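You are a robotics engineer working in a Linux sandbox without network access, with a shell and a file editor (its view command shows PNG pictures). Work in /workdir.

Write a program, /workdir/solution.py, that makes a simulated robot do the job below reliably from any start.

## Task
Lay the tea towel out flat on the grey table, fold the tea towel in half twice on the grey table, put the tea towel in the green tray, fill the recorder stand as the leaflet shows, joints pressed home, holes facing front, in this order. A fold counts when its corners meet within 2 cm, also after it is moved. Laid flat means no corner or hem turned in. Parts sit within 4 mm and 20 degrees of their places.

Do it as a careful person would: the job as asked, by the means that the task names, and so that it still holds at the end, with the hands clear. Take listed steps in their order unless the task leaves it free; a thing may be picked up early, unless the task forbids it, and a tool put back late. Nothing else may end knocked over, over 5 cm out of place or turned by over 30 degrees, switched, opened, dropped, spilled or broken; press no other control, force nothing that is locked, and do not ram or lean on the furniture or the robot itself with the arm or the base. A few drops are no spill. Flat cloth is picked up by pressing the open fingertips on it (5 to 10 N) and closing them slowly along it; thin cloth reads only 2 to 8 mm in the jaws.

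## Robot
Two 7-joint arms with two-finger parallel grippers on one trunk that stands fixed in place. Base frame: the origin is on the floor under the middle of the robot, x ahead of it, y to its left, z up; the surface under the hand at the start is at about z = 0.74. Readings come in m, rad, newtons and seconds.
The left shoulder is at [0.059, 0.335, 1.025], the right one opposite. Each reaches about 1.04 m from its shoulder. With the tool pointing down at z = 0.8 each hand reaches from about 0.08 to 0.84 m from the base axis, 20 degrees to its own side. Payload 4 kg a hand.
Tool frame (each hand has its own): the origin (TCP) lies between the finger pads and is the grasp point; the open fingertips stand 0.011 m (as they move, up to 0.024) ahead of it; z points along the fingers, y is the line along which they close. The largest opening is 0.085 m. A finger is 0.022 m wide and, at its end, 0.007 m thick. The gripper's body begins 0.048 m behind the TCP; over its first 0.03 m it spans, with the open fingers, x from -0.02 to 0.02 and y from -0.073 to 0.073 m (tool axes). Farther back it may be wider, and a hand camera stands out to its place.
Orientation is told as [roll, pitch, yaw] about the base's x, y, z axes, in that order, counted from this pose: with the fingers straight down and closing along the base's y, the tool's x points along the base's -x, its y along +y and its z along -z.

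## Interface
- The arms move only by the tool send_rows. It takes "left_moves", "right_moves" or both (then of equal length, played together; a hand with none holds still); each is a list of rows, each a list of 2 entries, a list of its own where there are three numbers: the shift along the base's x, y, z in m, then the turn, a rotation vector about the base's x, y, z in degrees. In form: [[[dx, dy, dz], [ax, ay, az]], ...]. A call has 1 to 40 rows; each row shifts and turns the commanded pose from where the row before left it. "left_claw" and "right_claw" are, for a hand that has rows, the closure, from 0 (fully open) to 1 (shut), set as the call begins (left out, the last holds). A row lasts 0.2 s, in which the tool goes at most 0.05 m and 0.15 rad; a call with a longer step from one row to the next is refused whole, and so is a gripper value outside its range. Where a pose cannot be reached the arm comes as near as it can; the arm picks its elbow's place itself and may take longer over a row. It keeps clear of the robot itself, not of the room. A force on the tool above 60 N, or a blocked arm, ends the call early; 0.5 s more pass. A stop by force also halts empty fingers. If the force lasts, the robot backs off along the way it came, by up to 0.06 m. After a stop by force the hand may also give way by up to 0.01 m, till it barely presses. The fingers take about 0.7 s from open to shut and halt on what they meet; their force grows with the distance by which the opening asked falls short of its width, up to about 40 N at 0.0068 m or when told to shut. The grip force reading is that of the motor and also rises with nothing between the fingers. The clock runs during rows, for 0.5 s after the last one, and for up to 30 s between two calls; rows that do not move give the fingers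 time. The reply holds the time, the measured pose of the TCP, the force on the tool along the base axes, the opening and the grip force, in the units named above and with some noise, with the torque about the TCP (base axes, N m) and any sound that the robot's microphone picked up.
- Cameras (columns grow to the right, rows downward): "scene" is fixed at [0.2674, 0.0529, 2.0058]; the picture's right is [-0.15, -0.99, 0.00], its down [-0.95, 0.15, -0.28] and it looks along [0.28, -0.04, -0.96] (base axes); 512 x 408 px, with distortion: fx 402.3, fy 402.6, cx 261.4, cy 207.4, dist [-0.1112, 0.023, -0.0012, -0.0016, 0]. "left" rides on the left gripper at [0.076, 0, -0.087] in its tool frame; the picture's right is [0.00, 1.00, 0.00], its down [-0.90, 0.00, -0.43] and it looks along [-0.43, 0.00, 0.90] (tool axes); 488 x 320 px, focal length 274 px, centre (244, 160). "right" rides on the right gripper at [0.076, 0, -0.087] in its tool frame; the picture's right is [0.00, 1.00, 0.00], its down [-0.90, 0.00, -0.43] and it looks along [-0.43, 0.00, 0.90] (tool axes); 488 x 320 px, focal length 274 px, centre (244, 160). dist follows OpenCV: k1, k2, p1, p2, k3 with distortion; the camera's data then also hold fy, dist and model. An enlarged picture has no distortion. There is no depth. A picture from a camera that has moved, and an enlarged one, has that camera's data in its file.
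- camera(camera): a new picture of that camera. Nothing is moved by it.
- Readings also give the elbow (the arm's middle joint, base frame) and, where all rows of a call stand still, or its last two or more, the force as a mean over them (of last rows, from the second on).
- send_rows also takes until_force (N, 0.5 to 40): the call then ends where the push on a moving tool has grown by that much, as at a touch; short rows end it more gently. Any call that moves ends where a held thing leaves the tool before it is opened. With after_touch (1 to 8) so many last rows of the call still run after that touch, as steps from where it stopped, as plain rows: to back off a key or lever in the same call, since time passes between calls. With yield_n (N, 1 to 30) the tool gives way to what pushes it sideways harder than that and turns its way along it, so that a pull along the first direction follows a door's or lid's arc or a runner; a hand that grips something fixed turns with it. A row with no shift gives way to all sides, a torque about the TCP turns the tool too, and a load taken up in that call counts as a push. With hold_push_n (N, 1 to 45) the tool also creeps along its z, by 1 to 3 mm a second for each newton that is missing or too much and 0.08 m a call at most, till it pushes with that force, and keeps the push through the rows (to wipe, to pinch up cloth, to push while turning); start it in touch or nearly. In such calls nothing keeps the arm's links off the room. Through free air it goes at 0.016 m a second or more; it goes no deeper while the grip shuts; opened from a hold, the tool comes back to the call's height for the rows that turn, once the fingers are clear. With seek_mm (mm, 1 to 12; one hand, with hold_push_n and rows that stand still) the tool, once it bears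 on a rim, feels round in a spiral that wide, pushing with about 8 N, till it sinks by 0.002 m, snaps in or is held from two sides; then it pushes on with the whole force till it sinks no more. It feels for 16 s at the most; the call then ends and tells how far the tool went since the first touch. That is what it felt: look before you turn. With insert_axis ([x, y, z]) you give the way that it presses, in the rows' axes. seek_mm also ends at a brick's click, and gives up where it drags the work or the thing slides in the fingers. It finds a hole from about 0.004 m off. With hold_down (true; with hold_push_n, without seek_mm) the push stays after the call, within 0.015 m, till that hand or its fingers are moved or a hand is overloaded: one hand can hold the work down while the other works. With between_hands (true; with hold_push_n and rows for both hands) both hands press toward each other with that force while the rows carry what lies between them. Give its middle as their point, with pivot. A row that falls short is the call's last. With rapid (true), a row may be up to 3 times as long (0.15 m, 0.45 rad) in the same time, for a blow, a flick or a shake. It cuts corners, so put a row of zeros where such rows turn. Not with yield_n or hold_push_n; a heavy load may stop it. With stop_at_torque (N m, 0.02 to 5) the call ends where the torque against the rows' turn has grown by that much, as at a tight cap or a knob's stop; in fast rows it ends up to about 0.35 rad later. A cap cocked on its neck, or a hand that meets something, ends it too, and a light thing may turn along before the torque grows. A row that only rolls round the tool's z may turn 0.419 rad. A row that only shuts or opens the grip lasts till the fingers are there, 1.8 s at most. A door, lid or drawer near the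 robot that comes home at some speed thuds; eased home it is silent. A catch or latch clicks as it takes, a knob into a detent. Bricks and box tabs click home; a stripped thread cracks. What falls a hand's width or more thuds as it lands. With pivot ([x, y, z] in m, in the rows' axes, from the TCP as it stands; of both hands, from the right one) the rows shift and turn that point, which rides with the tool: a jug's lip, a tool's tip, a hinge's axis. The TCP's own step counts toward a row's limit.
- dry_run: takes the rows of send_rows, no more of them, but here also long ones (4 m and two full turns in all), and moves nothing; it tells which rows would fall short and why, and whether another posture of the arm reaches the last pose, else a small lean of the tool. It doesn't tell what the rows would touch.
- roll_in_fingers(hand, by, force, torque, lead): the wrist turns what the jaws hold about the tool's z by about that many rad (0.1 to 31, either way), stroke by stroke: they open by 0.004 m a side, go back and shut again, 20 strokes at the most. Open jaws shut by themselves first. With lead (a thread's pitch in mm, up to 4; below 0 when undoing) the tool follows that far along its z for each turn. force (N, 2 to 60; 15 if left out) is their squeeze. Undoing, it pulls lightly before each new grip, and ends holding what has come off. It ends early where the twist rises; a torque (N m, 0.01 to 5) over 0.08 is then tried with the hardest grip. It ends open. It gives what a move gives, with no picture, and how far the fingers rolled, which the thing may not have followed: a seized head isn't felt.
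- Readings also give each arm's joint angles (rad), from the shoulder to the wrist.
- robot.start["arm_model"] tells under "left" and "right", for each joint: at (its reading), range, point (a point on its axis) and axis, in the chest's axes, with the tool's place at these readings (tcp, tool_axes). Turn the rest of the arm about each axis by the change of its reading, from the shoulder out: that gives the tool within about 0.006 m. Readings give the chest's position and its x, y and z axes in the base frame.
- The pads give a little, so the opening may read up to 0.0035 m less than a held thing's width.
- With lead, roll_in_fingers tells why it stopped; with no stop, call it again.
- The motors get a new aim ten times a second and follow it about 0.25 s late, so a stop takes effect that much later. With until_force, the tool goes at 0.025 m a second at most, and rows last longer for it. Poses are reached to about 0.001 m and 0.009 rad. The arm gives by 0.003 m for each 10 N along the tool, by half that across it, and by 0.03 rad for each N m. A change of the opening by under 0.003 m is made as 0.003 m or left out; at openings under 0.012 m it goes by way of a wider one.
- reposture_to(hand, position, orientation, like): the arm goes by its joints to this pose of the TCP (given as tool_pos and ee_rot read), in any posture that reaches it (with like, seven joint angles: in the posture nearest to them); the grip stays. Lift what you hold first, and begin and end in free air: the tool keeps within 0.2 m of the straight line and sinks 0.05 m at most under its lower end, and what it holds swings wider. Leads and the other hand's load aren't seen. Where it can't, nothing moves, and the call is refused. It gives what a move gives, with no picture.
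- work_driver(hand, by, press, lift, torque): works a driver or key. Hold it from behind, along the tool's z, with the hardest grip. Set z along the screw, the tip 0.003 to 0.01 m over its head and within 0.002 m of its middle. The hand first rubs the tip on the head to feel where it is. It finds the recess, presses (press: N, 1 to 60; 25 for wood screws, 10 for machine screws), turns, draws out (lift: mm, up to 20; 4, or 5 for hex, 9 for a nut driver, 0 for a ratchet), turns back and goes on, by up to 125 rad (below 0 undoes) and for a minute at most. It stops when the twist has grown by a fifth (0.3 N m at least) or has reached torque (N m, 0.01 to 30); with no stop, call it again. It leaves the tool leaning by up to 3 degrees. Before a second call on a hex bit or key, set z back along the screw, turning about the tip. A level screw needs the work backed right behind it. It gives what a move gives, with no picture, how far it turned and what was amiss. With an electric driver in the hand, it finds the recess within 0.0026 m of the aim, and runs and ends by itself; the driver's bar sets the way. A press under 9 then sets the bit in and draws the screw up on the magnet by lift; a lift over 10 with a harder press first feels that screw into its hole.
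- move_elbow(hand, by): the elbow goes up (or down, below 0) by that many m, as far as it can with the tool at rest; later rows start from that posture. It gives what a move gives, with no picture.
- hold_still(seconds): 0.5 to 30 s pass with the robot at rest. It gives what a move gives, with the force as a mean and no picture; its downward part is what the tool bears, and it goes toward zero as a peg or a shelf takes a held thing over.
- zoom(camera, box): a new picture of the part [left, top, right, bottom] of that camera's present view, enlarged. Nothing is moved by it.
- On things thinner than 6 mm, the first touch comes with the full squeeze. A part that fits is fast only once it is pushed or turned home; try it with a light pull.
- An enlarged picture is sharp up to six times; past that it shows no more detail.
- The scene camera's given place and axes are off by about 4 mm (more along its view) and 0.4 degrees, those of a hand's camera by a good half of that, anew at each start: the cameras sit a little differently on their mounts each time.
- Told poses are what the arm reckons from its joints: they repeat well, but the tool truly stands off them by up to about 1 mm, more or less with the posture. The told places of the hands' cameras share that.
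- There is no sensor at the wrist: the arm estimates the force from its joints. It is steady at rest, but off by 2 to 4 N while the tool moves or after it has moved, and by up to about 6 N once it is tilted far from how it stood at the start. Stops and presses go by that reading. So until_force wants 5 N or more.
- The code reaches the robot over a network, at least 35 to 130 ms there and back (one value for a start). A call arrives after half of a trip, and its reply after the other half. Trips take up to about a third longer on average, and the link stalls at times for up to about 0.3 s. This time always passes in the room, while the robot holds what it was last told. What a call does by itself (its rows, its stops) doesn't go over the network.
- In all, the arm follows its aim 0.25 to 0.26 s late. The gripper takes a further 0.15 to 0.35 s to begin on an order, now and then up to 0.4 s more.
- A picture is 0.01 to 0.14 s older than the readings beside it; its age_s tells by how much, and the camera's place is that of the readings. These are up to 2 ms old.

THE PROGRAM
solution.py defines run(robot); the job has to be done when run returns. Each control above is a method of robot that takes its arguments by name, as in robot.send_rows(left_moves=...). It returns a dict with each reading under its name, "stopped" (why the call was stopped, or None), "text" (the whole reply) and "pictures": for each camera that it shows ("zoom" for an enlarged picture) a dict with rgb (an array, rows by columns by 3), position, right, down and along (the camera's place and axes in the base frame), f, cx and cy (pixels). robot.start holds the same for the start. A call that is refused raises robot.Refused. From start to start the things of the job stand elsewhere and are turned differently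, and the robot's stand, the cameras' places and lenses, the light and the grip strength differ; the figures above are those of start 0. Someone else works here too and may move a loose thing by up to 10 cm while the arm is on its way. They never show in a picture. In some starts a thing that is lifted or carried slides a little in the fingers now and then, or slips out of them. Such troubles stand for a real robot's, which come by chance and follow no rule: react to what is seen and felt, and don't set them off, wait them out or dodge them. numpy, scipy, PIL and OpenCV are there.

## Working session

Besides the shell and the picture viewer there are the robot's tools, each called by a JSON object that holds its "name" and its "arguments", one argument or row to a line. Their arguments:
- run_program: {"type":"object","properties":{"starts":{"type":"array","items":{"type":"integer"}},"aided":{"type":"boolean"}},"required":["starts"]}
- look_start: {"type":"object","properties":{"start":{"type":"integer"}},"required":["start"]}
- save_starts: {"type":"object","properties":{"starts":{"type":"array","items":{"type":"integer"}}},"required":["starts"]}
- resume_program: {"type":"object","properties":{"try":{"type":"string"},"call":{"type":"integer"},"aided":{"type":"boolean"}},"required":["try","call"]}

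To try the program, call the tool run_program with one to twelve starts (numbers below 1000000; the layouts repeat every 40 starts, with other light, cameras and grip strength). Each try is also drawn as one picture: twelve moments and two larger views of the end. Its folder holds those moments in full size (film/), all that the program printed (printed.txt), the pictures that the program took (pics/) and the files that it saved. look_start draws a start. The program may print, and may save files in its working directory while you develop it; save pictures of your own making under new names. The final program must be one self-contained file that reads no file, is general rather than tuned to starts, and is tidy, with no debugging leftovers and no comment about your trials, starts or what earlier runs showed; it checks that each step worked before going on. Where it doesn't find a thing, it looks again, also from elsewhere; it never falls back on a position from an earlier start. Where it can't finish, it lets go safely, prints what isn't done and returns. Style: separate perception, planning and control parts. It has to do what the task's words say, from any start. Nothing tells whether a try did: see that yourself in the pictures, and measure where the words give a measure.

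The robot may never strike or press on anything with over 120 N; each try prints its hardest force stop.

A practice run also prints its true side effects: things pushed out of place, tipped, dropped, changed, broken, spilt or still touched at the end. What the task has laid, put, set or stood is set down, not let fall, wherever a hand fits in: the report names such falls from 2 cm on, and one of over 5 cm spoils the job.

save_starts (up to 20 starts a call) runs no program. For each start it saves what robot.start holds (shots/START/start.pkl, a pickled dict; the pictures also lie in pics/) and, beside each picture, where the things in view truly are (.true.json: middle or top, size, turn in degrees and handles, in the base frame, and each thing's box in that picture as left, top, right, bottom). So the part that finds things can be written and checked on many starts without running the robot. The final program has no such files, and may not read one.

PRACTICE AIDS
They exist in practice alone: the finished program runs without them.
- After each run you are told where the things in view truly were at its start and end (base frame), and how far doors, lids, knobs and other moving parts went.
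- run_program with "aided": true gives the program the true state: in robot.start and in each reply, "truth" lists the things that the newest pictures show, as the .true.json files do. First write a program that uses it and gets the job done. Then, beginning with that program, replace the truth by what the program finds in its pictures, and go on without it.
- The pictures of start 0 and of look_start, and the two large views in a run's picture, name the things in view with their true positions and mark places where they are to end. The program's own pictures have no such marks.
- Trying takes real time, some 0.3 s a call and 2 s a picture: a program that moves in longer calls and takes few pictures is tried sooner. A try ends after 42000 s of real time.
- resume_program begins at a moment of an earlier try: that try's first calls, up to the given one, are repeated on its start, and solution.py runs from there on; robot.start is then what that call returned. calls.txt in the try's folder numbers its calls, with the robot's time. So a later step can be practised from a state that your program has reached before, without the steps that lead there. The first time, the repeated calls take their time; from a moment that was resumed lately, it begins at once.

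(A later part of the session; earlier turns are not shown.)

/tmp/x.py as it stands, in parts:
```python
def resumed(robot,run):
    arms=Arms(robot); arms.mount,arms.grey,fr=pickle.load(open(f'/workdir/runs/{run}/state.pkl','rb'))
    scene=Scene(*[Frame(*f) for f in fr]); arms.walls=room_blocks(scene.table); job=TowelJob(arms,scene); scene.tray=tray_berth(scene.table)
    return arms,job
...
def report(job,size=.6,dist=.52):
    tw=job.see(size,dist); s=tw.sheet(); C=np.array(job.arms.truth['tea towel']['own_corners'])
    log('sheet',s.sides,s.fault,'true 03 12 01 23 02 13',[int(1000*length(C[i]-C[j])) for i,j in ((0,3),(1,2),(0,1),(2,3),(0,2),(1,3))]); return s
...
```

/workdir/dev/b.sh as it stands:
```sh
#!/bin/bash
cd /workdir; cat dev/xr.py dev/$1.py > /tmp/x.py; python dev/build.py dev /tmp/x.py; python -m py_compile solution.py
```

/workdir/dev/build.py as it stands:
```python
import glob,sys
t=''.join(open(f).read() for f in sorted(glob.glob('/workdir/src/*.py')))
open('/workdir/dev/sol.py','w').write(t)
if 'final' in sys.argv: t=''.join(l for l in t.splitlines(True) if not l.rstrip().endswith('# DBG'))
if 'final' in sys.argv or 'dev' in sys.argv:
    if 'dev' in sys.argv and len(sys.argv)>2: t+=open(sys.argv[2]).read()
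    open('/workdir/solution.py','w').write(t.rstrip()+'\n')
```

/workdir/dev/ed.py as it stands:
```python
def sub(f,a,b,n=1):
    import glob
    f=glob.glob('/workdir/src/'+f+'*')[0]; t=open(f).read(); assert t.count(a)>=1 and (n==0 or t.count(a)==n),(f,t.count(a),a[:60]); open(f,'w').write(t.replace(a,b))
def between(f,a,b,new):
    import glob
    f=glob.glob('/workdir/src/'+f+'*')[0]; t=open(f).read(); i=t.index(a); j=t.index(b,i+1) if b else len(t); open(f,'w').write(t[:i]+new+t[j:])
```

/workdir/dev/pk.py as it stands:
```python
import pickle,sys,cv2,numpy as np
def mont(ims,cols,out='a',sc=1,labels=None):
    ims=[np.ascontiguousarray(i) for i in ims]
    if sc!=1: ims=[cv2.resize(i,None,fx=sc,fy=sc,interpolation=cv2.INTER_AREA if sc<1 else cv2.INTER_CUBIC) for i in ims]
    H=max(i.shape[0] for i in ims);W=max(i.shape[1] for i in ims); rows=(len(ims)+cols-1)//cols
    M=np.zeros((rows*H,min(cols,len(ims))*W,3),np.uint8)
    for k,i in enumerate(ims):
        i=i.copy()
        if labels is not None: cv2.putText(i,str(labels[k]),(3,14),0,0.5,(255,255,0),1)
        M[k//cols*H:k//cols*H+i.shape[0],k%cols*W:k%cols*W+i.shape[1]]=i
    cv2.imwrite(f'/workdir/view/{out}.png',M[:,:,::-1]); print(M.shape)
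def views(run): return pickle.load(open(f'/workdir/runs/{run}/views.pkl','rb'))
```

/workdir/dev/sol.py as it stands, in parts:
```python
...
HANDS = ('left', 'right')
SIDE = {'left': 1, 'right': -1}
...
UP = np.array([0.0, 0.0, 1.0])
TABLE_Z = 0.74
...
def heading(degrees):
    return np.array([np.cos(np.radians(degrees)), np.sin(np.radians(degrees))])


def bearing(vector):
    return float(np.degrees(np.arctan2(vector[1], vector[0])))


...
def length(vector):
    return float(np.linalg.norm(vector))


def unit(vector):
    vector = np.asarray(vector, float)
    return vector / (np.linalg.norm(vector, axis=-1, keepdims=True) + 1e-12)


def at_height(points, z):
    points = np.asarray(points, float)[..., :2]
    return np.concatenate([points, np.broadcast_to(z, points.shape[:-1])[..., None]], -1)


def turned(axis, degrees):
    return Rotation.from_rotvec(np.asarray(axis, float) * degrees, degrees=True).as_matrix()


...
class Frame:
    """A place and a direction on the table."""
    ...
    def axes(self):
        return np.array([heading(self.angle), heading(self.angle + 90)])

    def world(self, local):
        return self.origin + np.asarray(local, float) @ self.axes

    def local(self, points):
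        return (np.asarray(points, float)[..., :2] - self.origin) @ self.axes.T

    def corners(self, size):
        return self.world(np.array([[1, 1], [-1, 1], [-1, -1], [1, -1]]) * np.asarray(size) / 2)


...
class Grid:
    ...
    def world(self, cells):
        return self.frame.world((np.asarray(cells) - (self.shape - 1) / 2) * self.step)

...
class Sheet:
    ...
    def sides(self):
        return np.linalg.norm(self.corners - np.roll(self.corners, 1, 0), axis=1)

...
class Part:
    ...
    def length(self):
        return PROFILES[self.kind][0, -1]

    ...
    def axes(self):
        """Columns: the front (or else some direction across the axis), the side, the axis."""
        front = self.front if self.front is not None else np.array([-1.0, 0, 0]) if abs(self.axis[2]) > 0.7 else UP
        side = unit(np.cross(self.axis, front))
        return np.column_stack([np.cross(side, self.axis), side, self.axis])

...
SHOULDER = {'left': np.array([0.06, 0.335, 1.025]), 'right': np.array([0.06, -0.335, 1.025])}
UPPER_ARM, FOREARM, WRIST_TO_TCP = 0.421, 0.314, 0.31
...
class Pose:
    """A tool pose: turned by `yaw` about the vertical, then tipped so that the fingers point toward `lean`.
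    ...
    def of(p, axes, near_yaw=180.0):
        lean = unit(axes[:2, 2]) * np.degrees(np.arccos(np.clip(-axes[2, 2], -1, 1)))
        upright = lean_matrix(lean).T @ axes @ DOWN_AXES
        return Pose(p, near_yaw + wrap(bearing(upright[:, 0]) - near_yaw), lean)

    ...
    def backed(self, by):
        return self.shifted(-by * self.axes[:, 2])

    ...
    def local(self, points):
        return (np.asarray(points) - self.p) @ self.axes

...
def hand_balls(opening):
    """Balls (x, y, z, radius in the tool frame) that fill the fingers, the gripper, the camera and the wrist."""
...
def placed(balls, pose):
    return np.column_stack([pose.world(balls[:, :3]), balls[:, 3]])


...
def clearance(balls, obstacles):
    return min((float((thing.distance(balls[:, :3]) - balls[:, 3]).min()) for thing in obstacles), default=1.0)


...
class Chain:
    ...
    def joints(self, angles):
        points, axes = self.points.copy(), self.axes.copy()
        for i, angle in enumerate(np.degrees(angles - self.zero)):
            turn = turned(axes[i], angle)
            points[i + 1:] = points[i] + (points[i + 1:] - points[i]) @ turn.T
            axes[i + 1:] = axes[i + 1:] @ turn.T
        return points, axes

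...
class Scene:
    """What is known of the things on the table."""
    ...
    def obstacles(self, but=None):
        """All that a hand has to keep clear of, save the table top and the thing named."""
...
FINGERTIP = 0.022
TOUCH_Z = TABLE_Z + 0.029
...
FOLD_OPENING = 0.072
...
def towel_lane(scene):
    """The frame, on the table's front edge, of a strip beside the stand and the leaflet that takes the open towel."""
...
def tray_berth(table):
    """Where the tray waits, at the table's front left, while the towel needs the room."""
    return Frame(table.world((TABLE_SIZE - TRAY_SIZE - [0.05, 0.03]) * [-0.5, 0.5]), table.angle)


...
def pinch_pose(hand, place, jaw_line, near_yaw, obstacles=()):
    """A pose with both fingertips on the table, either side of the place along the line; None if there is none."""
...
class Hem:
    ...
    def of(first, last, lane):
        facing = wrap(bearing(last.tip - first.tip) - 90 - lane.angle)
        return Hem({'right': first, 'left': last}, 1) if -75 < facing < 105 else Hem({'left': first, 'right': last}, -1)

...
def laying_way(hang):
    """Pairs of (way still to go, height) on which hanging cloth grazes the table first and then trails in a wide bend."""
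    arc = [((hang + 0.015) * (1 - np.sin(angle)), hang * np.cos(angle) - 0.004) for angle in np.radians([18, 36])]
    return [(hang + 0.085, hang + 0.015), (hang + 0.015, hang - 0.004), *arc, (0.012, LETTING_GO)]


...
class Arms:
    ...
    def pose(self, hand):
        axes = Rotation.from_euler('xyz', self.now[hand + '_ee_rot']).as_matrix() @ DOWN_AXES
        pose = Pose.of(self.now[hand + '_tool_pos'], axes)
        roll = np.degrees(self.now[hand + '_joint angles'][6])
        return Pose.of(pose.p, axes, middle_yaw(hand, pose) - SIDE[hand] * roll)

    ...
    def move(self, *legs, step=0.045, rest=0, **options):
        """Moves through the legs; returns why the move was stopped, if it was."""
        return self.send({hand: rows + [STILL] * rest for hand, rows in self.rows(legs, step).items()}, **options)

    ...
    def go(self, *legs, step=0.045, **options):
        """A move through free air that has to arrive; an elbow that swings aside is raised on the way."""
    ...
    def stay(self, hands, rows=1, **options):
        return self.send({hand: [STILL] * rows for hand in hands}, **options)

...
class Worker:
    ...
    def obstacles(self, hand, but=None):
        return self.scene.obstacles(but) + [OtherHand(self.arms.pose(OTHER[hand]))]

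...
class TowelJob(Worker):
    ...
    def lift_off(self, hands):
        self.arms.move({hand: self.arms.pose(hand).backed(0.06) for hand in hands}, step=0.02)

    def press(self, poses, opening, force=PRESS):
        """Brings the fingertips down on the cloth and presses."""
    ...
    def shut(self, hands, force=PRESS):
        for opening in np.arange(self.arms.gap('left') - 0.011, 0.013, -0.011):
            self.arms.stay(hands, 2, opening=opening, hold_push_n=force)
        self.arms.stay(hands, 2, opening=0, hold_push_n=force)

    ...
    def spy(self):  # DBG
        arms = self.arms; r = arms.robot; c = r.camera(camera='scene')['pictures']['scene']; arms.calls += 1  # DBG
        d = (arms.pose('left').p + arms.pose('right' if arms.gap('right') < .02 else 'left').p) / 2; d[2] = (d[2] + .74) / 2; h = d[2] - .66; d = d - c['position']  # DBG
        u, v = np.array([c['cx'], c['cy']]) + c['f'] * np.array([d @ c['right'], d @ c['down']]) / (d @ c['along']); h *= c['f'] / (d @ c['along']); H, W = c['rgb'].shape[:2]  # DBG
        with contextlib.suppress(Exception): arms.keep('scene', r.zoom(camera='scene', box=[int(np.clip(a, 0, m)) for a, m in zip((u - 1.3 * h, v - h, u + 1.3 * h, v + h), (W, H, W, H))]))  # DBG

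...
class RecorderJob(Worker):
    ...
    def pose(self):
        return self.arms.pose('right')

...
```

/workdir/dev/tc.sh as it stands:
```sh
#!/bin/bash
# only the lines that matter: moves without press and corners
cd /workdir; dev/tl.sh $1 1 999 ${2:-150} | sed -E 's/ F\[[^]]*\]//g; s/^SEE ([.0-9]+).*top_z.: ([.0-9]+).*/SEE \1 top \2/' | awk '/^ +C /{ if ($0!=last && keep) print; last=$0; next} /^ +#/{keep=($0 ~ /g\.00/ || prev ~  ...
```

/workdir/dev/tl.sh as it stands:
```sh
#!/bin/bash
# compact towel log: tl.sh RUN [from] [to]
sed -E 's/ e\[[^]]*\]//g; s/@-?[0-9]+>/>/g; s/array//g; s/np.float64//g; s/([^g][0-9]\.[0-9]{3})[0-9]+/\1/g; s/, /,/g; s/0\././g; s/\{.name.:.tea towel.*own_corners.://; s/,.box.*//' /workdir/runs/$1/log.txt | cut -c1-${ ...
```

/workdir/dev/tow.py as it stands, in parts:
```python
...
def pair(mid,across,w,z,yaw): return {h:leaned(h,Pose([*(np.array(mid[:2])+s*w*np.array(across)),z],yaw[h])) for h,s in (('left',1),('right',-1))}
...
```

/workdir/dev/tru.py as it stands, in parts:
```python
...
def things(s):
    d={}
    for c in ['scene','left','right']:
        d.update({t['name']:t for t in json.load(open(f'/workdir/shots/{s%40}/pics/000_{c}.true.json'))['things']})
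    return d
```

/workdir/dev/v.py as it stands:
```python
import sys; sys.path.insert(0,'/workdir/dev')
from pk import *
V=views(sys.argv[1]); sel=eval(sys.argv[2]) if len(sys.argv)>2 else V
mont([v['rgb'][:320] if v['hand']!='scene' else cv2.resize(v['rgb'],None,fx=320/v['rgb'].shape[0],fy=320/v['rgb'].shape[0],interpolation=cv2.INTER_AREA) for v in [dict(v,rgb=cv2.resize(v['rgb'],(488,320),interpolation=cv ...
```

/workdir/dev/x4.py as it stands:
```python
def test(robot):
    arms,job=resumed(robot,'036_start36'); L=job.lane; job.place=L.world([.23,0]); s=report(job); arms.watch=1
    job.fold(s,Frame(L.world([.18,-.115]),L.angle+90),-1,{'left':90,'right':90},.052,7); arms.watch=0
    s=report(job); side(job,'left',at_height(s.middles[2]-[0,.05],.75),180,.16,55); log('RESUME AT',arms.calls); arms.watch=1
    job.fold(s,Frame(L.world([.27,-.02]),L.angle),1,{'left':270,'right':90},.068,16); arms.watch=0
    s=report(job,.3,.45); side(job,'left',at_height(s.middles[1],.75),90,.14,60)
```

View /workdir/view/a.png

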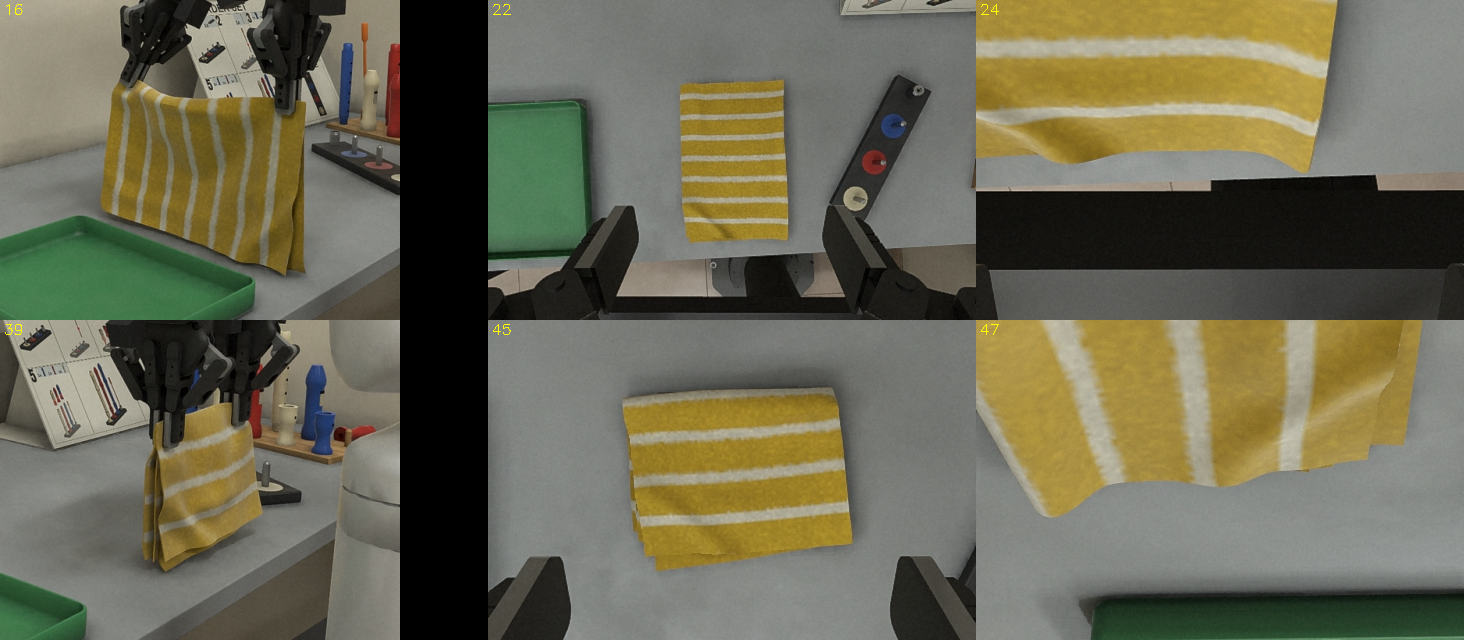

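```bash
cd /workdir && tail -3 runs/046_start36/calls.txt | cut -c1-150
cat > dev/x5.py <<'EOF'
def test(robot):
    arms,job=resumed(robot,'036_start36'); L=job.lane; job.place=np.array([.49,.15]); s=report(job,.3,.45); arms.watch=1
    far,left,near,right=s.middles; f=Frame(s.corners.mean(0),bearing(left-right)-90)
    p=pinch_pose('left',f.world([0.005,0.01]),f.angle,270)
    job.press({'left':p},.08,30); job.shut(['left'],30); job.spy()
    arms.go({'left':p.backed(.1)},step=.02); arms.stay(['left'],3); job.spy()
    T=job.scene.tray; q=pinch_pose('left',T.origin,T.angle+90,180)
    arms.go({'left':q.backed(.1)},{'left':q.backed(.03)},step=.02); job.spy()
    arms.move({'left':q.backed(.004)},step=.01); arms.stay(['left'],3,hold_push_n=25); job.spy()
    for o in (.02,.04,.06,.08): arms.stay(['left'],2,opening=o,hold_push_n=25)
    job.lift_off(['left']); job.spy(); arms.watch=0; job.place=T.origin
    s=report(job,.3,.45)
EOF
dev/b.sh x5
```

```text
120 256.8 s zoom
121 262.1 s send_rows
122 262.2 s zoom
```

{"name": "resume_program", "arguments": {
  "try": "046_start36",
  "call": 122,
  "aided": true
}}

```text
start 36: the program ran to its end; ended at 320 s after 16 calls; force stops 0; side effects: drying towel is still touched; picture: runs/047_start36/film.png
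truly, at the start (base frame, m): tea towel middle [0.486, 0.074, 0.757], its own corners [[0.389, 0.022, 0.755], [0.453, 0.073, 0.741], [0.649, 0.028, 0.761], [0.46, 0.207, 0.741]], 30% lying open; grey table top [0.593, 0.044, 0.74], turned -87.0 degrees; towel tray top [0.472, 0.345, 0.744], turned -96.0 degrees; recorder stand middle [0.474, -0.141, 0.765], turned -117.0 degrees; cleaning rod middle [0.668, -0.444, 0.855], turned -98.0 degrees; cream foot joint middle [0.485, -0.354, 0.781], turned -98.0 degrees; red foot joint middle [0.431, -0.485, 0.754], turned 161.0 degrees; blue foot joint middle [0.422, -0.345, 0.781], turned -98.0 degrees; cream middle joint middle [0.538, -0.431, 0.835], turned -98.0 degrees; cream head joint middle [0.612, -0.373, 0.811], turned -98.0 degrees; red middle joint middle [0.602, -0.44, 0.835], turned -98.0 degrees; red head joint middle [0.548, -0.364, 0.811], turned -98.0 degrees; blue middle joint middle [0.675, -0.382, 0.835], turned -98.0 degrees; blue head joint middle [0.475, -0.422, 0.811], turned -98.0 degrees; drying board middle [0.543, -0.397, 0.759], turned -98.0 degrees; green tray middle [0.472, 0.345, 0.755], turned -96.0 degrees
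truly, at the end (base frame, m): tea towel middle [0.49, 0.153, 0.749], its own corners [[0.409, 0.228, 0.743], [0.436, 0.244, 0.745], [0.443, 0.246, 0.743], [0.423, 0.238, 0.746]], 23% lying open; grey table top [0.593, 0.044, 0.74], turned -87.0 degrees; towel tray top [0.413, 0.511, 0.744], turned -87.0 degrees; recorder stand middle [0.474, -0.141, 0.765], turned -117.0 degrees; cleaning rod middle [0.668, -0.444, 0.855], turned -98.0 degrees; cream foot joint middle [0.485, -0.354, 0.781], turned -98.0 degrees; red foot joint middle [0.431, -0.485, 0.754], turned 161.0 degrees; blue foot joint middle [0.422, -0.345, 0.781], turned -98.0 degrees; cream middle joint middle [0.538, -0.431, 0.835], turned -98.0 degrees; cream head joint middle [0.612, -0.373, 0.811], turned -98.0 degrees; red middle joint middle [0.602, -0.44, 0.835], turned -98.0 degrees; red head joint middle [0.548, -0.364, 0.811], turned -98.0 degrees; blue middle joint middle [0.675, -0.382, 0.835], turned -98.0 degrees; blue head joint middle [0.475, -0.422, 0.811], turned -98.0 degrees; green tray middle [0.413, 0.511, 0.755], turned -87.0 degrees; drying board middle [0.543, -0.397, 0.759], turned -98.0 degrees
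```

```bash
cd /workdir && dev/tl.sh 047_start36 4 | cut -c1-150; python dev/v.py 047_start36 'V[1:]' 3 1
```

```text
sheet [.199,.158,.199,.141] .013 true 03 12 01 23 02 13 [17,11,32,26,43,15]
   #4 t275 l<[.490,.158,.837] y276 l0> F[-1.0,.4,1.9] g.0805  
      C [[399,226,2],[427,242,3],[437,247,3],[413,236,3],.77]
   #5 t276 l<[.49,.158,.758] y276 l0> F[-1.9,-1.1,1.5] g.0805  
      C [[399,226,2],[427,242,3],[437,247,3],[413,236,3],.771]
   #6 t278 l<[.492,.157,.75] y276 l1> F[-1.3,.5,15.7] g.0845 30  
      C [[414,223,4],[441,240,3],[451,246,2],[427,234,3],.774]
   #7 t284 l<[.494,.155,.726] y276 l1> F[.3,-2.2,25.4] g.0872 30  
      C [[423,219,1],[449,238,4],[457,241,2],[435,230,5],.779]
   #8 t290 l<[.495,.155,.726] y276 l1> F[.9,-.1,41.7] g.088 30  
      C [[424,219,1],[449,238,4],[457,240,3],[435,230,5],.78]
   #9 t295 l<[.494,.155,.726] y276 l1> F[.1,-.4,25.8] g.0872 30  
      C [[424,219,1],[449,238,4],[458,240,3],[435,230,5],.779]
   #10 t301 l<[.494,.155,.726] y276 l1> F[-7.0,-2.6,31.7] g.0875 30  
      C [[424,219,1],[449,238,4],[458,240,3],[435,230,5],.78]
   #11 t307 l<[.494,.155,.726] y276 l1> F[.4,-.8,28.1] g.0872 30  
      C [[424,218,1],[450,237,4],[458,240,3],[435,229,5],.779]
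   #12 t313 l<[.495,.155,.726] y276 l1> F[1.2,.9,27.8] g.0875 30  
      C [[424,218,1],[450,237,4],[458,240,3],[435,229,5],.779]
   #13 t319 l<[.494,.155,.726] y276 l1> F[-6.7,-1.9,32.8] g.0875 30  
      C [[424,218,1],[450,237,4],[458,240,3],[435,229,5],.78]
   #16 t320 l<[.487,.161,.781] y276 l0> F[.3,-.3,.0] g.032   the held thing left the tool; the commanded pose 
      C [[409,228,3],[436,244,5],[443,246,3],[423,238,6],.78]
Traceback (most recent call last):
  File "solution.py",line 2070,in run
    try: test(robot)
         ~~~~^^^^^^^
  File "solution.py",line 2104,in test
    arms.go({'left':p.backed(.1)},step=.02); arms.stay(['left'],3); job.spy()
    ~~~~~~~^^^^^^^^^^^^^^^^^^^^^^^^^^^^^^^^
  File "solution.py",line 1458,in go
    raise Trouble(self.now['stopped'])
<run_path>.Trouble: stopped in row 5 (left hand): the held thing left the tool; the commanded pose is now the measured one

(320, 400, 3)
```

```bash
cd /workdir; sed -i "s/job.press({'left':p},.08,30); job.shut(\['left'\],30)/job.press({'left':p},.066,20); job.shut(['left'],24)/; s/for o in (.02,.04,.06,.08): arms.stay(\['left'\],2,opening=o,hold_push_n=25)/for o in (.025,.045,.066): arms.stay(['left'],2,opening=o,hold_push_n=18)/" dev/x5.py; dev/b.sh x5
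```

```text
(no output)
```

{"name": "resume_program", "arguments": {
  "try": "046_start36",
  "call": 122,
  "aided": true
}}

```text
start 36: the program ran to its end; ended at 314 s after 35 calls; force stops 0; side effects: none; picture: runs/048_start36/film.png
truly, at the start (base frame, m): tea towel middle [0.486, 0.074, 0.757], its own corners [[0.389, 0.022, 0.755], [0.453, 0.073, 0.741], [0.649, 0.028, 0.761], [0.46, 0.207, 0.741]], 30% lying open; grey table top [0.593, 0.044, 0.74], turned -87.0 degrees; towel tray top [0.472, 0.345, 0.744], turned -96.0 degrees; recorder stand middle [0.474, -0.141, 0.765], turned -117.0 degrees; cleaning rod middle [0.668, -0.444, 0.855], turned -98.0 degrees; cream foot joint middle [0.485, -0.354, 0.781], turned -98.0 degrees; red foot joint middle [0.431, -0.485, 0.754], turned 161.0 degrees; blue foot joint middle [0.422, -0.345, 0.781], turned -98.0 degrees; cream middle joint middle [0.538, -0.431, 0.835], turned -98.0 degrees; cream head joint middle [0.612, -0.373, 0.811], turned -98.0 degrees; red middle joint middle [0.602, -0.44, 0.835], turned -98.0 degrees; red head joint middle [0.548, -0.364, 0.811], turned -98.0 degrees; blue middle joint middle [0.675, -0.382, 0.835], turned -98.0 degrees; blue head joint middle [0.475, -0.422, 0.811], turned -98.0 degrees; drying board middle [0.543, -0.397, 0.759], turned -98.0 degrees; green tray middle [0.472, 0.345, 0.755], turned -96.0 degrees
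truly, at the end (base frame, m): tea towel middle [0.412, 0.513, 0.756], its own corners [[0.465, 0.602, 0.745], [0.493, 0.573, 0.745], [0.508, 0.543, 0.75], [0.49, 0.583, 0.745]], 21% lying open; grey table top [0.593, 0.044, 0.74], turned -87.0 degrees; towel tray top [0.413, 0.511, 0.744], turned -87.0 degrees; recorder stand middle [0.474, -0.141, 0.765], turned -117.0 degrees; cleaning rod middle [0.668, -0.444, 0.855], turned -98.0 degrees; cream foot joint middle [0.485, -0.354, 0.781], turned -98.0 degrees; red foot joint middle [0.431, -0.485, 0.754], turned 161.0 degrees; blue foot joint middle [0.422, -0.345, 0.781], turned -98.0 degrees; cream middle joint middle [0.538, -0.431, 0.835], turned -98.0 degrees; cream head joint middle [0.612, -0.373, 0.811], turned -98.0 degrees; red middle joint middle [0.602, -0.44, 0.835], turned -98.0 degrees; red head joint middle [0.548, -0.364, 0.811], turned -98.0 degrees; blue middle joint middle [0.675, -0.382, 0.835], turned -98.0 degrees; blue head joint middle [0.475, -0.422, 0.811], turned -98.0 degrees; green tray middle [0.413, 0.511, 0.755], turned -87.0 degrees; drying board middle [0.543, -0.397, 0.759], turned -98.0 degrees
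```

```bash
cd /workdir && dev/tl.sh 048_start36 6 | cut -c1-150; python dev/v.py 048_start36 'V[1:]' 3 1
```

```text
      C [[399,226,2],[427,242,3],[437,247,3],[413,236,3],.77]
   #5 t277 l<[.490,.159,.761] y276 l0> F[-1.3,-.7,2.6] g.0665  
      C [[399,226,3],[427,242,3],[437,247,3],[413,236,3],.77]
   #6 t278 l<[.491,.159,.76] y276 l0> F[-3.3,1.8,18.6] g.068 20  
      C [[399,226,2],[427,242,3],[437,247,3],[413,236,3],.771]
   #7 t279 l<[.492,.157,.762] y276 l1> F[-4.5,1.0,24.2] g.0587 24  
      C [[402,221,2],[428,239,3],[438,246,2],[414,232,3],.77]
   #8 t282 l<[.493,.157,.764] y276 l1> F[-5.2,.4,24.9] g.0473 24  
      C [[403,213,3],[428,234,2],[442,241,1],[414,226,4],.769]
   #9 t283 l<[.492,.156,.766] y276 l1> F[-3.6,2.0,23.6] g.0348 24  
      C [[407,213,3],[432,234,4],[448,241,1],[418,226,5],.769]
   #10 t284 l<[.492,.157,.767] y276 l1> F[-4.2,.0,24.4] g.0253 24  
      C [[408,210,4],[431,232,4],[448,240,1],[417,222,6],.77]
   #11 t286 l<[.495,.157,.767] y276 l1> F[-1.2,1.5,24.5] g.0147 24  
      C [[410,208,1],[431,231,6],[448,240,1],[419,216,10],.772]
   #12 t288 l<[.494,.157,.767] y276 l1> F[-.6,.1,23.3] g.0115 24  
      C [[412,209,1],[433,232,6],[450,240,1],[421,217,9],.773]
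   #15 t290 l<[.485,.160,.856] y276 l1> F[.1,.9,-1.6] g.0045  
      C [[433,233,57],[437,242,77],[448,247,92],[427,229,72],.862]
   #16 t291 l<[.489,.159,.868] y276 l0> F[-1.7,.9,-.9] g.0045  
      C [[439,232,68],[443,241,88],[454,246,104],[434,230,83],.874]
   #17 t292 l<[.490,.159,.868] y276 l0> F[-1.3,.7,-.6] g.0045  
      C [[439,231,68],[443,241,88],[454,246,103],[433,228,83],.874]
   #20 t297 l<[.414,.509,.797] y183 l0> F[-.3,-.4,1.8] g.0045  
      C [[480,569,6],[490,562,20],[498,551,40],[484,570,20],.808]
   #23 t298 l<[.415,.511,.776] y183 l0> F[-2.8,1.2,1.3] g.0047  
      C [[472,582,10],[488,566,15],[500,547,31],[479,577,25],.796]
   #24 t300 l<[.415,.511,.774] y183 l0> F[-5.2,-.2,24.1] g.0045 25  
      C [[473,581,5],[487,566,13],[501,543,24],[481,576,27],.794]
   #27 t301 l<[.416,.511,.772] y183 l0> F[-2.8,-.5,17.1] g.026 18  
      C [[460,590,7],[487,570,11],[502,542,23],[475,583,20],.789]
   #28 t307 l<[.416,.510,.769] y183 l0> F[-1.9,-.7,12.4] g.0467 18  
      C [[457,596,5],[486,572,10],[504,543,21],[477,585,18],.785]
   #29 t308 l<[.415,.510,.764] y183 l0> F[-1.7,.4,1.8] g.0675 18  
      C [[465,598,5],[491,569,6],[507,539,17],[487,579,6],.78]
   #30 t309 l<[.414,.511,.811] y183 l0> F[-1.6,.2,-1.0] g.066   the held thing left the tool; the commanded pose 
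      C [[465,602,5],[493,573,5],[508,543,10],[490,583,5],.781]
   #33 t311 r<[.420,-.369,1.099] y180 l0> F[-1.3,1.6,-2.2] g.0395  
   #34 t314 l<[.382,.510,1.081] y180 l26> F[.1,1.8,2.6] g.0848  
SEE .024 {'name': 'tea towel','centre': [.412,.513,.756],'corners': [[.322,.447,.745],[.51,.469,.747],[.465,.602,.745],[.329,.578,.745]],'top_z': .781
sheet [.133,.173,.137,.196] .013 true 03 12 01 23 02 13 [31,33,40,44,73,10]
(640, 1464, 3)
```

View /workdir/view/a.png

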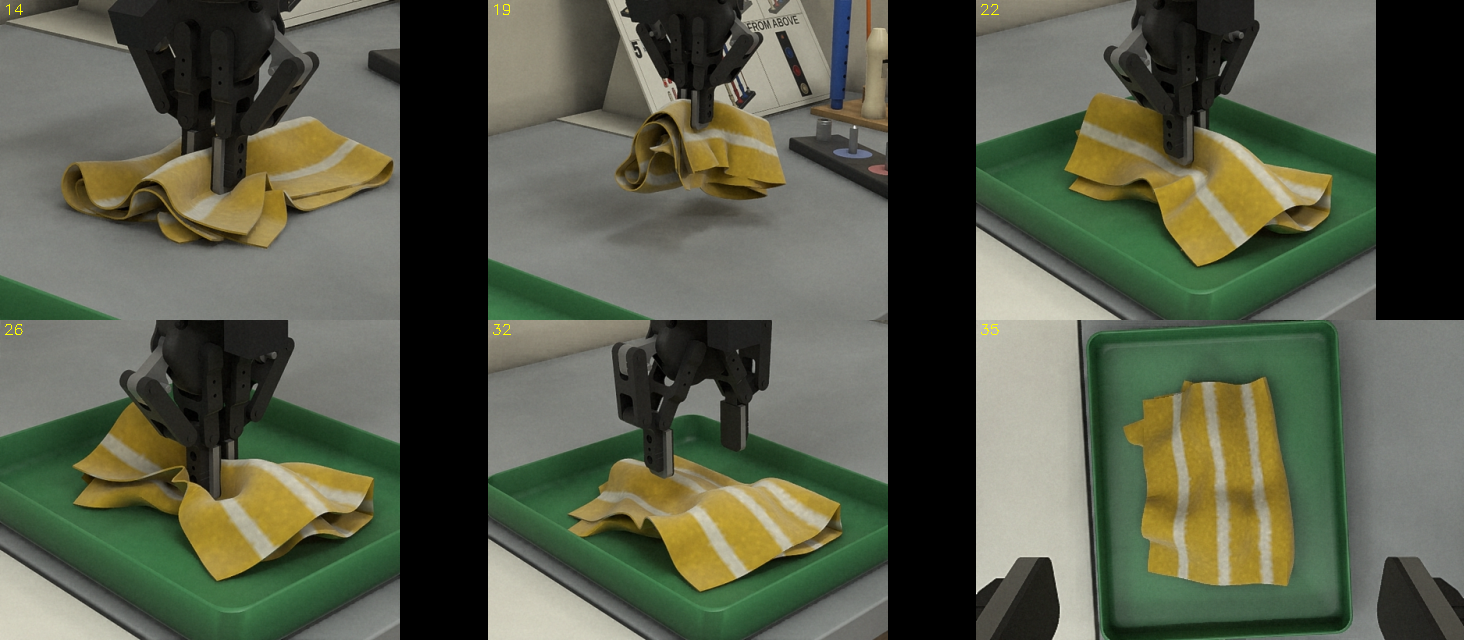

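```bash
cd /workdir; cat dev/t10.py | head -30; cat dev/tru.py
```

```text
import sys; sys.path.insert(0,'/workdir/dev')
from sol import *
import sol
tp=sol.tip_pose
def tp2(hand,point,yaw,obstacles=(),ways=(0,)):
    r=tp(hand,point,yaw,obstacles,ways)
    if r is None:
        p=tp(hand,point,yaw); print('   fail',hand,p,p and [(i,type(o).__name__,round(room_for(hand,p,0,[o]),3)) for i,o in enumerate(obstacles) if room_for(hand,p,0,[o])<.016])
    return r
sol.tip_pose=tp2
for s in (13,20,25,36,39,11):
    S,T=pickle.load(open(f'/workdir/runs/023_start{s}/views.pkl','rb'))
    g={h:table_grey([Picture(p) for p in S if p['hand']==h and p['tag']=='survey']) for h in HANDS}
    V=[Picture(p,np.zeros(6),g[p['hand']]) for p in S]
    fr=lambda t:Frame(np.array(t.get('centre',t.get('top'))[:2]),t['yaw']+90)
    sc=Scene(*[fr(T[n]) for n in ('grey table','green tray','leaflet','recorder stand','drying board')]); sc.tray=tray_berth(sc.table)
    lane=towel_lane(sc); tw=Towel([V[4]],Frame(np.array(T['tea towel']['centre'][:2]),0)); t=time.time()
    m,a,b=tw.hems()[0]; h=Hem.of(a,b,lane); L=h.straightening(lane,sc.obstacles())
    print(s,L and L[0],time.time()-t)
import json,numpy as np
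def things(s):
    d={}
    for c in ['scene','left','right']:
        d.update({t['name']:t for t in json.load(open(f'/workdir/shots/{s%40}/pics/000_{c}.true.json'))['things']})
    return d
```

```bash
cd /workdir && cat > /tmp/e.py <<'EOF'
import sys; sys.path.insert(0,'dev')
from ed import *
between('50','def in_reach','def eased','''def forearm_to(wrist):
    """The direction of the forearm, elbow up, for a wrist that far from its shoulder."""
    span, along = length(wrist), unit(wrist)
    foot = (UPPER_ARM ** 2 - FOREARM ** 2 + span ** 2) / (2 * span)
    return unit((span - foot) * along - np.sqrt(UPPER_ARM ** 2 - foot ** 2) * unit(UP - along[2] * along))


def in_reach(hand, pose, twist=158):
    """Whether the arm gets to the pose elbow up, with room in its joints.

    The wrist has to stay bent downward: where it straightens, the elbow swings out sideways.
    """
    wrist = pose.p - WRIST_TO_TCP * pose.axes[:, 2] - SHOULDER[hand]
    near_trunk = wrist[0] < 0.08 + 0.2 * max(0, -SIDE[hand] * wrist[1])
    if near_trunk or not 0.31 < length(wrist) < 0.71 or abs(pose.yaw - 180 - bearing(wrist)) > twist:
        return False
    forearm, outward = forearm_to(wrist), at_height(unit(wrist[:2]), 0.0)
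    under = forearm[2] * outward - (forearm @ outward) * UP
    return forearm @ pose.axes[:, 2] > np.cos(np.radians(108)) and under @ pose.axes[:, 2] > 0.2


''')
between('60','def room_for','def pinch_pose','''def arm_balls(hand, pose, opening):
    """Balls that fill the forearm and the hand, save the fingertips."""
    wrist, balls = pose.backed(WRIST_TO_TCP).p, hand_balls(opening)
    forearm = [[*(wrist - far * forearm_to(wrist - SHOULDER[hand])), 0.046] for far in np.arange(0, FOREARM, 0.04)]
    return np.concatenate([placed(balls[balls[:, 2] < -0.01], pose), forearm])


def room_for(hand, pose, opening, obstacles):
    """The clearance of the arm in the pose and on the way down to it."""
    balls = arm_balls(hand, pose, opening)
    return clearance(np.concatenate([balls, balls - 0.07 * np.r_[pose.axes[:, 2], 0]]), obstacles)


def room_between(leg, opening):
    left, right = (arm_balls(hand, leg[hand], opening) for hand in HANDS)
    return float((np.linalg.norm(left[:, None, :3] - right[:, :3], axis=2) - left[:, 3:] - right[:, 3]).min())


''')
between('60','def laying_way','def carrying','''def laying_way(end, hang, height):
    """Frames and heights for a crease, on which the hanging cloth grazes the table first and then trails behind it."""
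    arc = [((hang + 0.015) * (1 - np.sin(angle)), hang * np.cos(angle) - 0.004) for angle in np.radians([0, 18, 36, 54, 72])]
    way = [(hang + 0.075, hang + 0.025), *(point for point in arc if point[1] > height + 0.02), (height / 4, height)]
    return [(Frame(end.world([-to_go, 0]), end.angle), z) for to_go, z in way]


def holding(hand, stations, y, yaw, lean):
    """Poses of a hand on a crease; it may tip about the crease when that is high, but never twists the cloth."""
    poses = []
    for frame, height in stations:
        upright = Pose(at_height(frame.world([0, y]), TABLE_Z + FINGERTIP + height), frame.angle + yaw, lean * frame.axes[1])
        tipped = (Pose.of(upright.p, turned(at_height(frame.axes[1], 0.0), pitch) @ upright.axes, upright.yaw)
                  for pitch in sorted(range(-27, 28, 3), key=abs) if abs(pitch) <= 150 * height)
        poses.append(next((pose for pose in tipped if in_reach(hand, pose)), None))
        if poses[-1] is None:
            return None
    return poses


def folding(crease, width, hang, turn, lay, obstacles):
    """Legs that pinch the ends of a crease, lift it, turn it to `turn` and take it along the laying way; None if there are none."""
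    top, inward = hang + 0.055, -0.07 * crease.axes[0] * (crease.origin[0] > 0.5)
    across = np.linspace((*(crease.origin + inward), crease.angle), (*lay[0][0].origin, turn), 5)
    stations = [(crease, TOUCH_Z - TABLE_Z - FINGERTIP), (crease, 0.05), *((Frame(row[:2], row[2]), top) for row in across),
                *((Frame(frame.origin, turn), height) for frame, height in lay)]

    def ways(hand):
        for lean, yaw in itertools.product(sorted(range(-36, 37, 3), key=abs), (180 + 90 * SIDE[hand], 180 - 90 * SIDE[hand])):
            poses = holding(hand, stations, SIDE[hand] * width / 2, yaw, lean)
            if poses and all(room_for(hand, pose, FOLD_OPENING, obstacles) > 0.012 for pose in poses):
                yield abs(lean), poses

    pairs = itertools.product(*(itertools.islice(ways(hand), 12) for hand in HANDS))
    for (_, left), (_, right) in sorted(pairs, key=lambda pair: pair[0][0] + pair[1][0]):
        legs = [dict(zip(HANDS, poses)) for poses in zip(left, right)]
        if all(room_between(leg, FOLD_OPENING) > 0.03 for leg in legs):
            return legs
    return None


''')
EOF
python /tmp/e.py; python dev/build.py; cat > dev/lay.py <<'EOF'
import sys; sys.path.insert(0,'/workdir/dev')
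from sol import *
from tru import things
def scene_of(s):
    T=things(s); fr=lambda t:Frame(np.array(t.get('centre',t.get('top'))[:2]),t['yaw']+90)
    sc=Scene(*[fr(T[n]) for n in ('grey table','green tray','leaflet','recorder stand','drying board')]); sc.home=sc.tray; sc.tray=tray_berth(sc.table)
    return sc,T
EOF
cat > dev/t11.py <<'EOF'
from lay import *
def d(legs): return legs and ' '.join(f"{h[0]}y{legs[0][h].yaw:.0f}l{length(legs[0][h].lean):.0f}/{max(length(l[h].lean) for l in legs[7:]):.0f}" for h in HANDS)
for s in range(40):
    sc,T=scene_of(s); L=towel_lane(sc); ob=sc.obstacles(); t=time.time(); out=[]
    x=max(.17,.45-L.origin[0])
    for way,y in ((1,-.05),(-1,-.01)):
        end=Frame(L.world([x,y-way*.075]),L.angle-90*way)
        out.append(d(folding(Frame(L.world([.225,0]),L.angle),.25,.174,L.angle-90,laying_way(end,.174,.042),ob)))
    for way,xe in ((1,x-.02),(-1,x-.13)):
        end=Frame(L.world([xe,-.05]),L.angle+90-90*way)
        out.append(d(folding(Frame(L.world([x,-.05]),L.angle),.15,.118,L.angle,laying_way(end,.118,.008),ob)))
    print(s,np.round(L.origin,2),round(L.angle),*out,sep='|')
EOF
cd dev; time python t11.py
```

```text
Traceback (most recent call last):
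  File "/workdir/dev/t11.py", line 4, in <module>
    sc,T=scene_of(s); L=towel_lane(sc); ob=sc.obstacles(); t=time.time(); out=[]
         ~~~~~~~~^^^
  File "/workdir/dev/lay.py", line 6, in scene_of
    sc=Scene(*[fr(T[n]) for n in ('grey table','green tray','leaflet','recorder stand','drying board')]); sc.home=sc.tray; sc.tray=tray_berth(sc.table)
                  ~^^^
KeyError: 'leaflet'

real	0m0.670s
user	0m0.596s
sys	0m0.132s
```

```bash
cd /workdir/dev && python - <<'EOF'
from tru import *
for s in range(40):
    T=things(s); m=[n for n in ('grey table','green tray','leaflet','recorder stand','drying board','tea towel') if n not in T]
    if m: print(s,m,end='; ')
print(things(0).keys())
EOF
grep -l leaflet t*.py
```

```text
0 ['leaflet']; 1 ['leaflet']; 2 ['leaflet']; 3 ['green tray']; 5 ['green tray']; 6 ['green tray']; 7 ['green tray']; 8 ['leaflet']; 9 ['green tray']; 10 ['leaflet']; 11 ['leaflet']; 12 ['leaflet']; 13 ['green tray']; 14 ['leaflet']; 15 ['green tray']; 16 ['grey table', 'green tray']; 17 ['green tray', 'leaflet']; 18 ['leaflet']; 19 ['leaflet']; 21 ['green tray']; 22 ['green tray']; 23 ['green tray']; 24 ['leaflet']; 26 ['green tray']; 27 ['grey table', 'green tray']; 28 ['green tray']; 29 ['leaflet']; 30 ['green tray', 'leaflet']; 31 ['green tray']; 32 ['green tray']; 33 ['leaflet']; 34 ['leaflet']; 35 ['green tray']; 36 ['leaflet']; 37 ['green tray', 'leaflet']; 38 ['green tray']; 39 ['leaflet']; dict_keys(['tea towel', 'grey table', 'recorder stand', 'cleaning rod', 'cream foot joint', 'red foot joint', 'blue foot joint', 'cream middle joint', 'cream head joint', 'red middle joint', 'red head joint', 'blue middle joint', 'blue head joint', 'drying board', 'green tray'])
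t10.py
t4.py
t6.py
t8.py
```

```bash
cd /workdir/dev && cat > lay.py <<'EOF'
import sys; sys.path.insert(0,'/workdir/dev')
from sol import *
from tru import things
fr=lambda t:Frame(np.array(t.get('centre',t.get('top'))[:2]),t['yaw']+90)
ALL=[s for s in range(40) if 'grey table' in things(s)]
def usual(n): return np.array([np.r_[fr(T['grey table']).local(fr(T[n]).origin),fr(T[n]).angle-fr(T['grey table']).angle] for T in map(things,ALL) if n in T])
U={n:usual(n) for n in ('leaflet','green tray')}
def scene_of(s):
    T=things(s); tb=fr(T['grey table'])
    sc=Scene(*[fr(T[n]) if n in T else Frame(tb.world(U[n].mean(0)[:2]),tb.angle+U[n].mean(0)[2]) for n in ('grey table','green tray','leaflet','recorder stand','drying board')]); sc.home=sc.tray; sc.tray=tray_berth(sc.table)
    return sc,T
if __name__=='__main__':
    for n,u in U.items(): print(n,u.min(0).round(2),u.max(0).round(2))
EOF
python lay.py; time python t11.py
```

```text
leaflet [  0.18  -0.36 -10.  ] [ 0.22 -0.23  7.  ]
green tray [ -0.15   0.29 -23.  ] [ 0.02  0.37 19.  ]
0|[0.39 0.13]|-4|None|None|ly266l0/0 ry86l0/0|ly266l0/0 ry86l0/0
1|[0.4  0.06]|2|None|ly272l9/26 ry272l12/12|ly272l0/0 ry92l0/0|ly272l0/0 ry92l0/0
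2|[0.32 0.09]|-3|None|ly267l0/15 ry267l6/6|ly267l0/0 ry87l0/0|ly267l0/0 ry87l0/0
3|[0.3  0.14]|-5|ly265l15/15 ry265l15/15|ly265l0/0 ry265l6/6|ly265l0/0 ry85l0/3|ly265l0/0 ry85l0/0
4|[0.3  0.22]|1|ly271l0/0 ry271l15/23|ly271l0/0 ry271l6/6|ly271l0/9 ry91l0/0|ly271l9/9 ry91l6/6
5|[0.42 0.05]|0|None|ly270l15/28 ry270l15/15|ly270l0/0 ry90l0/0|ly270l0/0 ry90l0/0
6|[0.25 0.17]|5|ly275l0/0 ry275l12/17|ly275l0/0 ry275l0/0|ly275l0/6 ry95l0/0|ly275l6/6 ry95l6/6
7|[0.4  0.09]|-4|None|None|ly266l0/0 ry86l0/0|ly266l0/0 ry86l0/0
8|[0.39 0.16]|-6|None|None|ly264l0/0 ry84l0/0|ly264l0/0 ry84l0/0
9|[0.28 0.16]|-4|ly266l0/0 ry266l15/21|ly266l0/0 ry266l3/3|ly266l0/3 ry86l0/3|ly266l0/0 ry86l0/0
10|[0.36 0.06]|3|None|ly273l3/21 ry273l3/3|ly273l0/0 ry93l0/0|ly273l0/0 ry93l0/0
11|[0.32 0.22]|1|ly271l0/0 ry271l21/31|ly271l0/0 ry271l9/9|ly271l0/3 ry91l0/0|ly271l0/0 ry91l0/0
12|[0.33 0.13]|3|ly273l6/6 ry273l18/18|ly273l0/6 ry273l3/3|ly273l0/0 ry93l0/0|ly273l0/0 ry93l0/0
13|[0.27 0.12]|-5|ly265l9/9 ry265l15/15|ly265l0/0 ry265l3/3|ly265l0/0 ry85l0/3|ly265l0/0 ry85l0/0
14|[0.38 0.08]|2|None|ly272l3/24 ry272l9/9|ly272l0/0 ry92l0/0|ly272l0/0 ry92l0/0
15|[0.32 0.21]|-7|ly263l9/9 ry263l18/20|ly263l0/0 ry263l15/15|ly263l0/3 ry83l0/6|ly263l0/0 ry83l0/0Traceback (most recent call last):
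  File "/workdir/dev/t11.py", line 4, in <module>
    sc,T=scene_of(s); L=towel_lane(sc); ob=sc.obstacles(); t=time.time(); out=[]
         ~~~~~~~~^^^
  File "/workdir/dev/lay.py", line 9, in scene_of
    T=things(s); tb=fr(T['grey table'])
                       ~^^^^^^^^^^^^^^
KeyError: 'grey table'

real	0m46.951s
user	0m44.995s
sys	0m1.995s
```

```bash
cd /workdir/dev && cat > t11.py <<'EOF'
from lay import *
def d(legs): return legs and ' '.join(f"{length(legs[0][h].lean):.0f}/{max(length(l[h].lean) for l in legs[7:]):.0f}" for h in HANDS)+f' {1000*min(room_between(l,.07) for l in legs):.0f}'
for s in (0,4,5,6,8,11,13,15,37):
    sc,T=scene_of(s); L=towel_lane(sc); ob=sc.obstacles(); t=time.time(); out=[]
    for phi in (0,-25,-45):
        e=np.abs(Frame(np.zeros(2),phi).corners([.195,.29])).max(0)
        c=L.world([max(e[0]+.025,.45-L.origin[0]),e[1]-.155]); a=L.angle+phi
        for way in (1,-1):
            end=Frame(c+way*.075*heading(a),a+90-90*way)
            out.append(d(folding(Frame(L.world([.225,0]),L.angle),.25,.174,a,laying_way(end,.174,.042),ob)))
        end=Frame(L.world([max(.15,.43-L.origin[0]),-.03]),L.angle)
        out.append(d(folding(Frame(c,a+90),.15,.118,L.angle,laying_way(end,.118,.008),ob))); out.append('')
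    print(s,np.round(L.origin,2),round(L.angle),*out,sep='|')
EOF
time python t11.py
```

```text
0|[0.39 0.13]|-4|0/0 0/0 134|0/0 0/6 134|None||0/0 0/0 92|0/15 0/0 92|None||0/0 0/0 72|0/24 0/0 92|0/0 0/0 34|
4|[0.3  0.22]|1|0/0 0/0 134|0/0 0/12 134|None||0/0 0/0 92|0/0 0/0 92|None||0/0 0/0 50|0/0 0/0 92|None|
5|[0.42 0.05]|0|0/0 0/0 134|0/3 0/9 134|18/18 0/0 30||0/0 0/12 134|0/21 0/3 134|None||0/6 0/0 92|15/31 0/0 62|3/3 0/0 39|
6|[0.25 0.17]|5|0/0 0/0 134|0/0 0/9 134|None||0/0 0/0 92|0/0 0/0 92|None||0/0 0/6 92|0/0 0/0 92|0/9 0/0 34|
8|[0.39 0.16]|-6|0/0 0/0 134|0/0 0/9 134|None||0/0 0/0 92|0/15 0/0 92|None||0/0 0/0 57|0/24 0/0 92|None|
11|[0.32 0.22]|1|0/0 0/0 134|0/0 0/9 134|None||0/0 0/0 92|0/0 0/0 92|None||0/0 0/0 52|0/3 0/0 92|None|
13|[0.27 0.12]|-5|0/0 0/0 134|0/0 0/0 134|None||0/0 0/0 92|0/0 0/0 92|None||0/0 0/0 80|0/3 0/0 92|0/3 0/3 34|
15|[0.32 0.21]|-7|0/0 0/6 134|0/0 0/0 134|None||0/0 0/0 92|0/0 0/0 92|None||0/0 0/0 40|0/9 0/0 91|0/3 0/9 34|
37|[0.44 0.18]|-3|0/0 0/0 134|0/3 0/21 134|None||0/0 0/0 92|0/21 0/21 92|None||0/6 3/3 68|9/28 0/9 62|None|
real	0m37.591s
user	0m37.145s
sys	0m0.519s
```

```bash
cd /workdir/dev && sed -i 's/for phi in (0,-25,-45)/for phi in (-55,-62,-70,-78)/; s/for way in (1,-1)/for way in (1,)/' t11.py; time python t11.py
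```

```text
0|[0.39 0.13]|-4|0/0 0/0 39|0/0 0/0 34||0/3 6/6 32|0/0 0/0 34||0/3 18/18 37|0/0 0/0 34||None|0/0 0/0 34|
4|[0.3  0.22]|1|0/0 0/3 45|0/9 0/0 34||0/0 0/9 42|0/9 0/0 34||0/0 3/9 34|0/9 0/0 34||0/0 15/21 64|0/9 0/0 34|
5|[0.42 0.05]|0|6/8 0/0 59|0/0 0/0 34||9/11 0/0 32|0/0 0/0 34||9/11 9/9 40|0/0 0/0 34||None|0/0 0/0 34|
6|[0.25 0.17]|5|0/0 0/6 74|0/9 0/0 34||0/0 0/3 45|0/9 0/0 34||0/0 3/7 48|0/9 0/0 34||0/0 6/8 37|0/9 0/0 34|
8|[0.39 0.16]|-6|0/0 0/0 30|0/0 0/0 34||0/0 15/15 38|0/0 0/0 34||0/0 21/21 34|0/0 0/0 34||3/7 24/24 32|0/0 0/0 34|
11|[0.32 0.22]|1|0/0 0/6 55|0/6 3/3 39||0/0 0/12 39|0/6 0/0 34||0/0 6/11 36|0/6 0/0 34||3/3 9/13 30|0/6 0/0 34|
13|[0.27 0.12]|-5|0/0 0/0 51|0/3 0/3 34||0/0 0/0 33|0/3 0/3 34||0/0 9/9 36|0/3 0/3 34||0/0 12/12 33|0/3 0/3 34|
15|[0.32 0.21]|-7|0/0 0/6 43|0/3 0/9 34||0/0 3/7 32|0/3 0/9 34||0/0 21/23 62|0/3 0/9 34||0/0 21/24 52|0/3 0/9 34|
37|[0.44 0.18]|-3|3/7 3/12 45|None||3/7 3/18 37|None||6/7 27/27 36|0/0 15/15 62||6/7 33/33 39|0/0 0/0 34|
real	0m46.093s
user	0m44.195s
sys	0m1.228s
```

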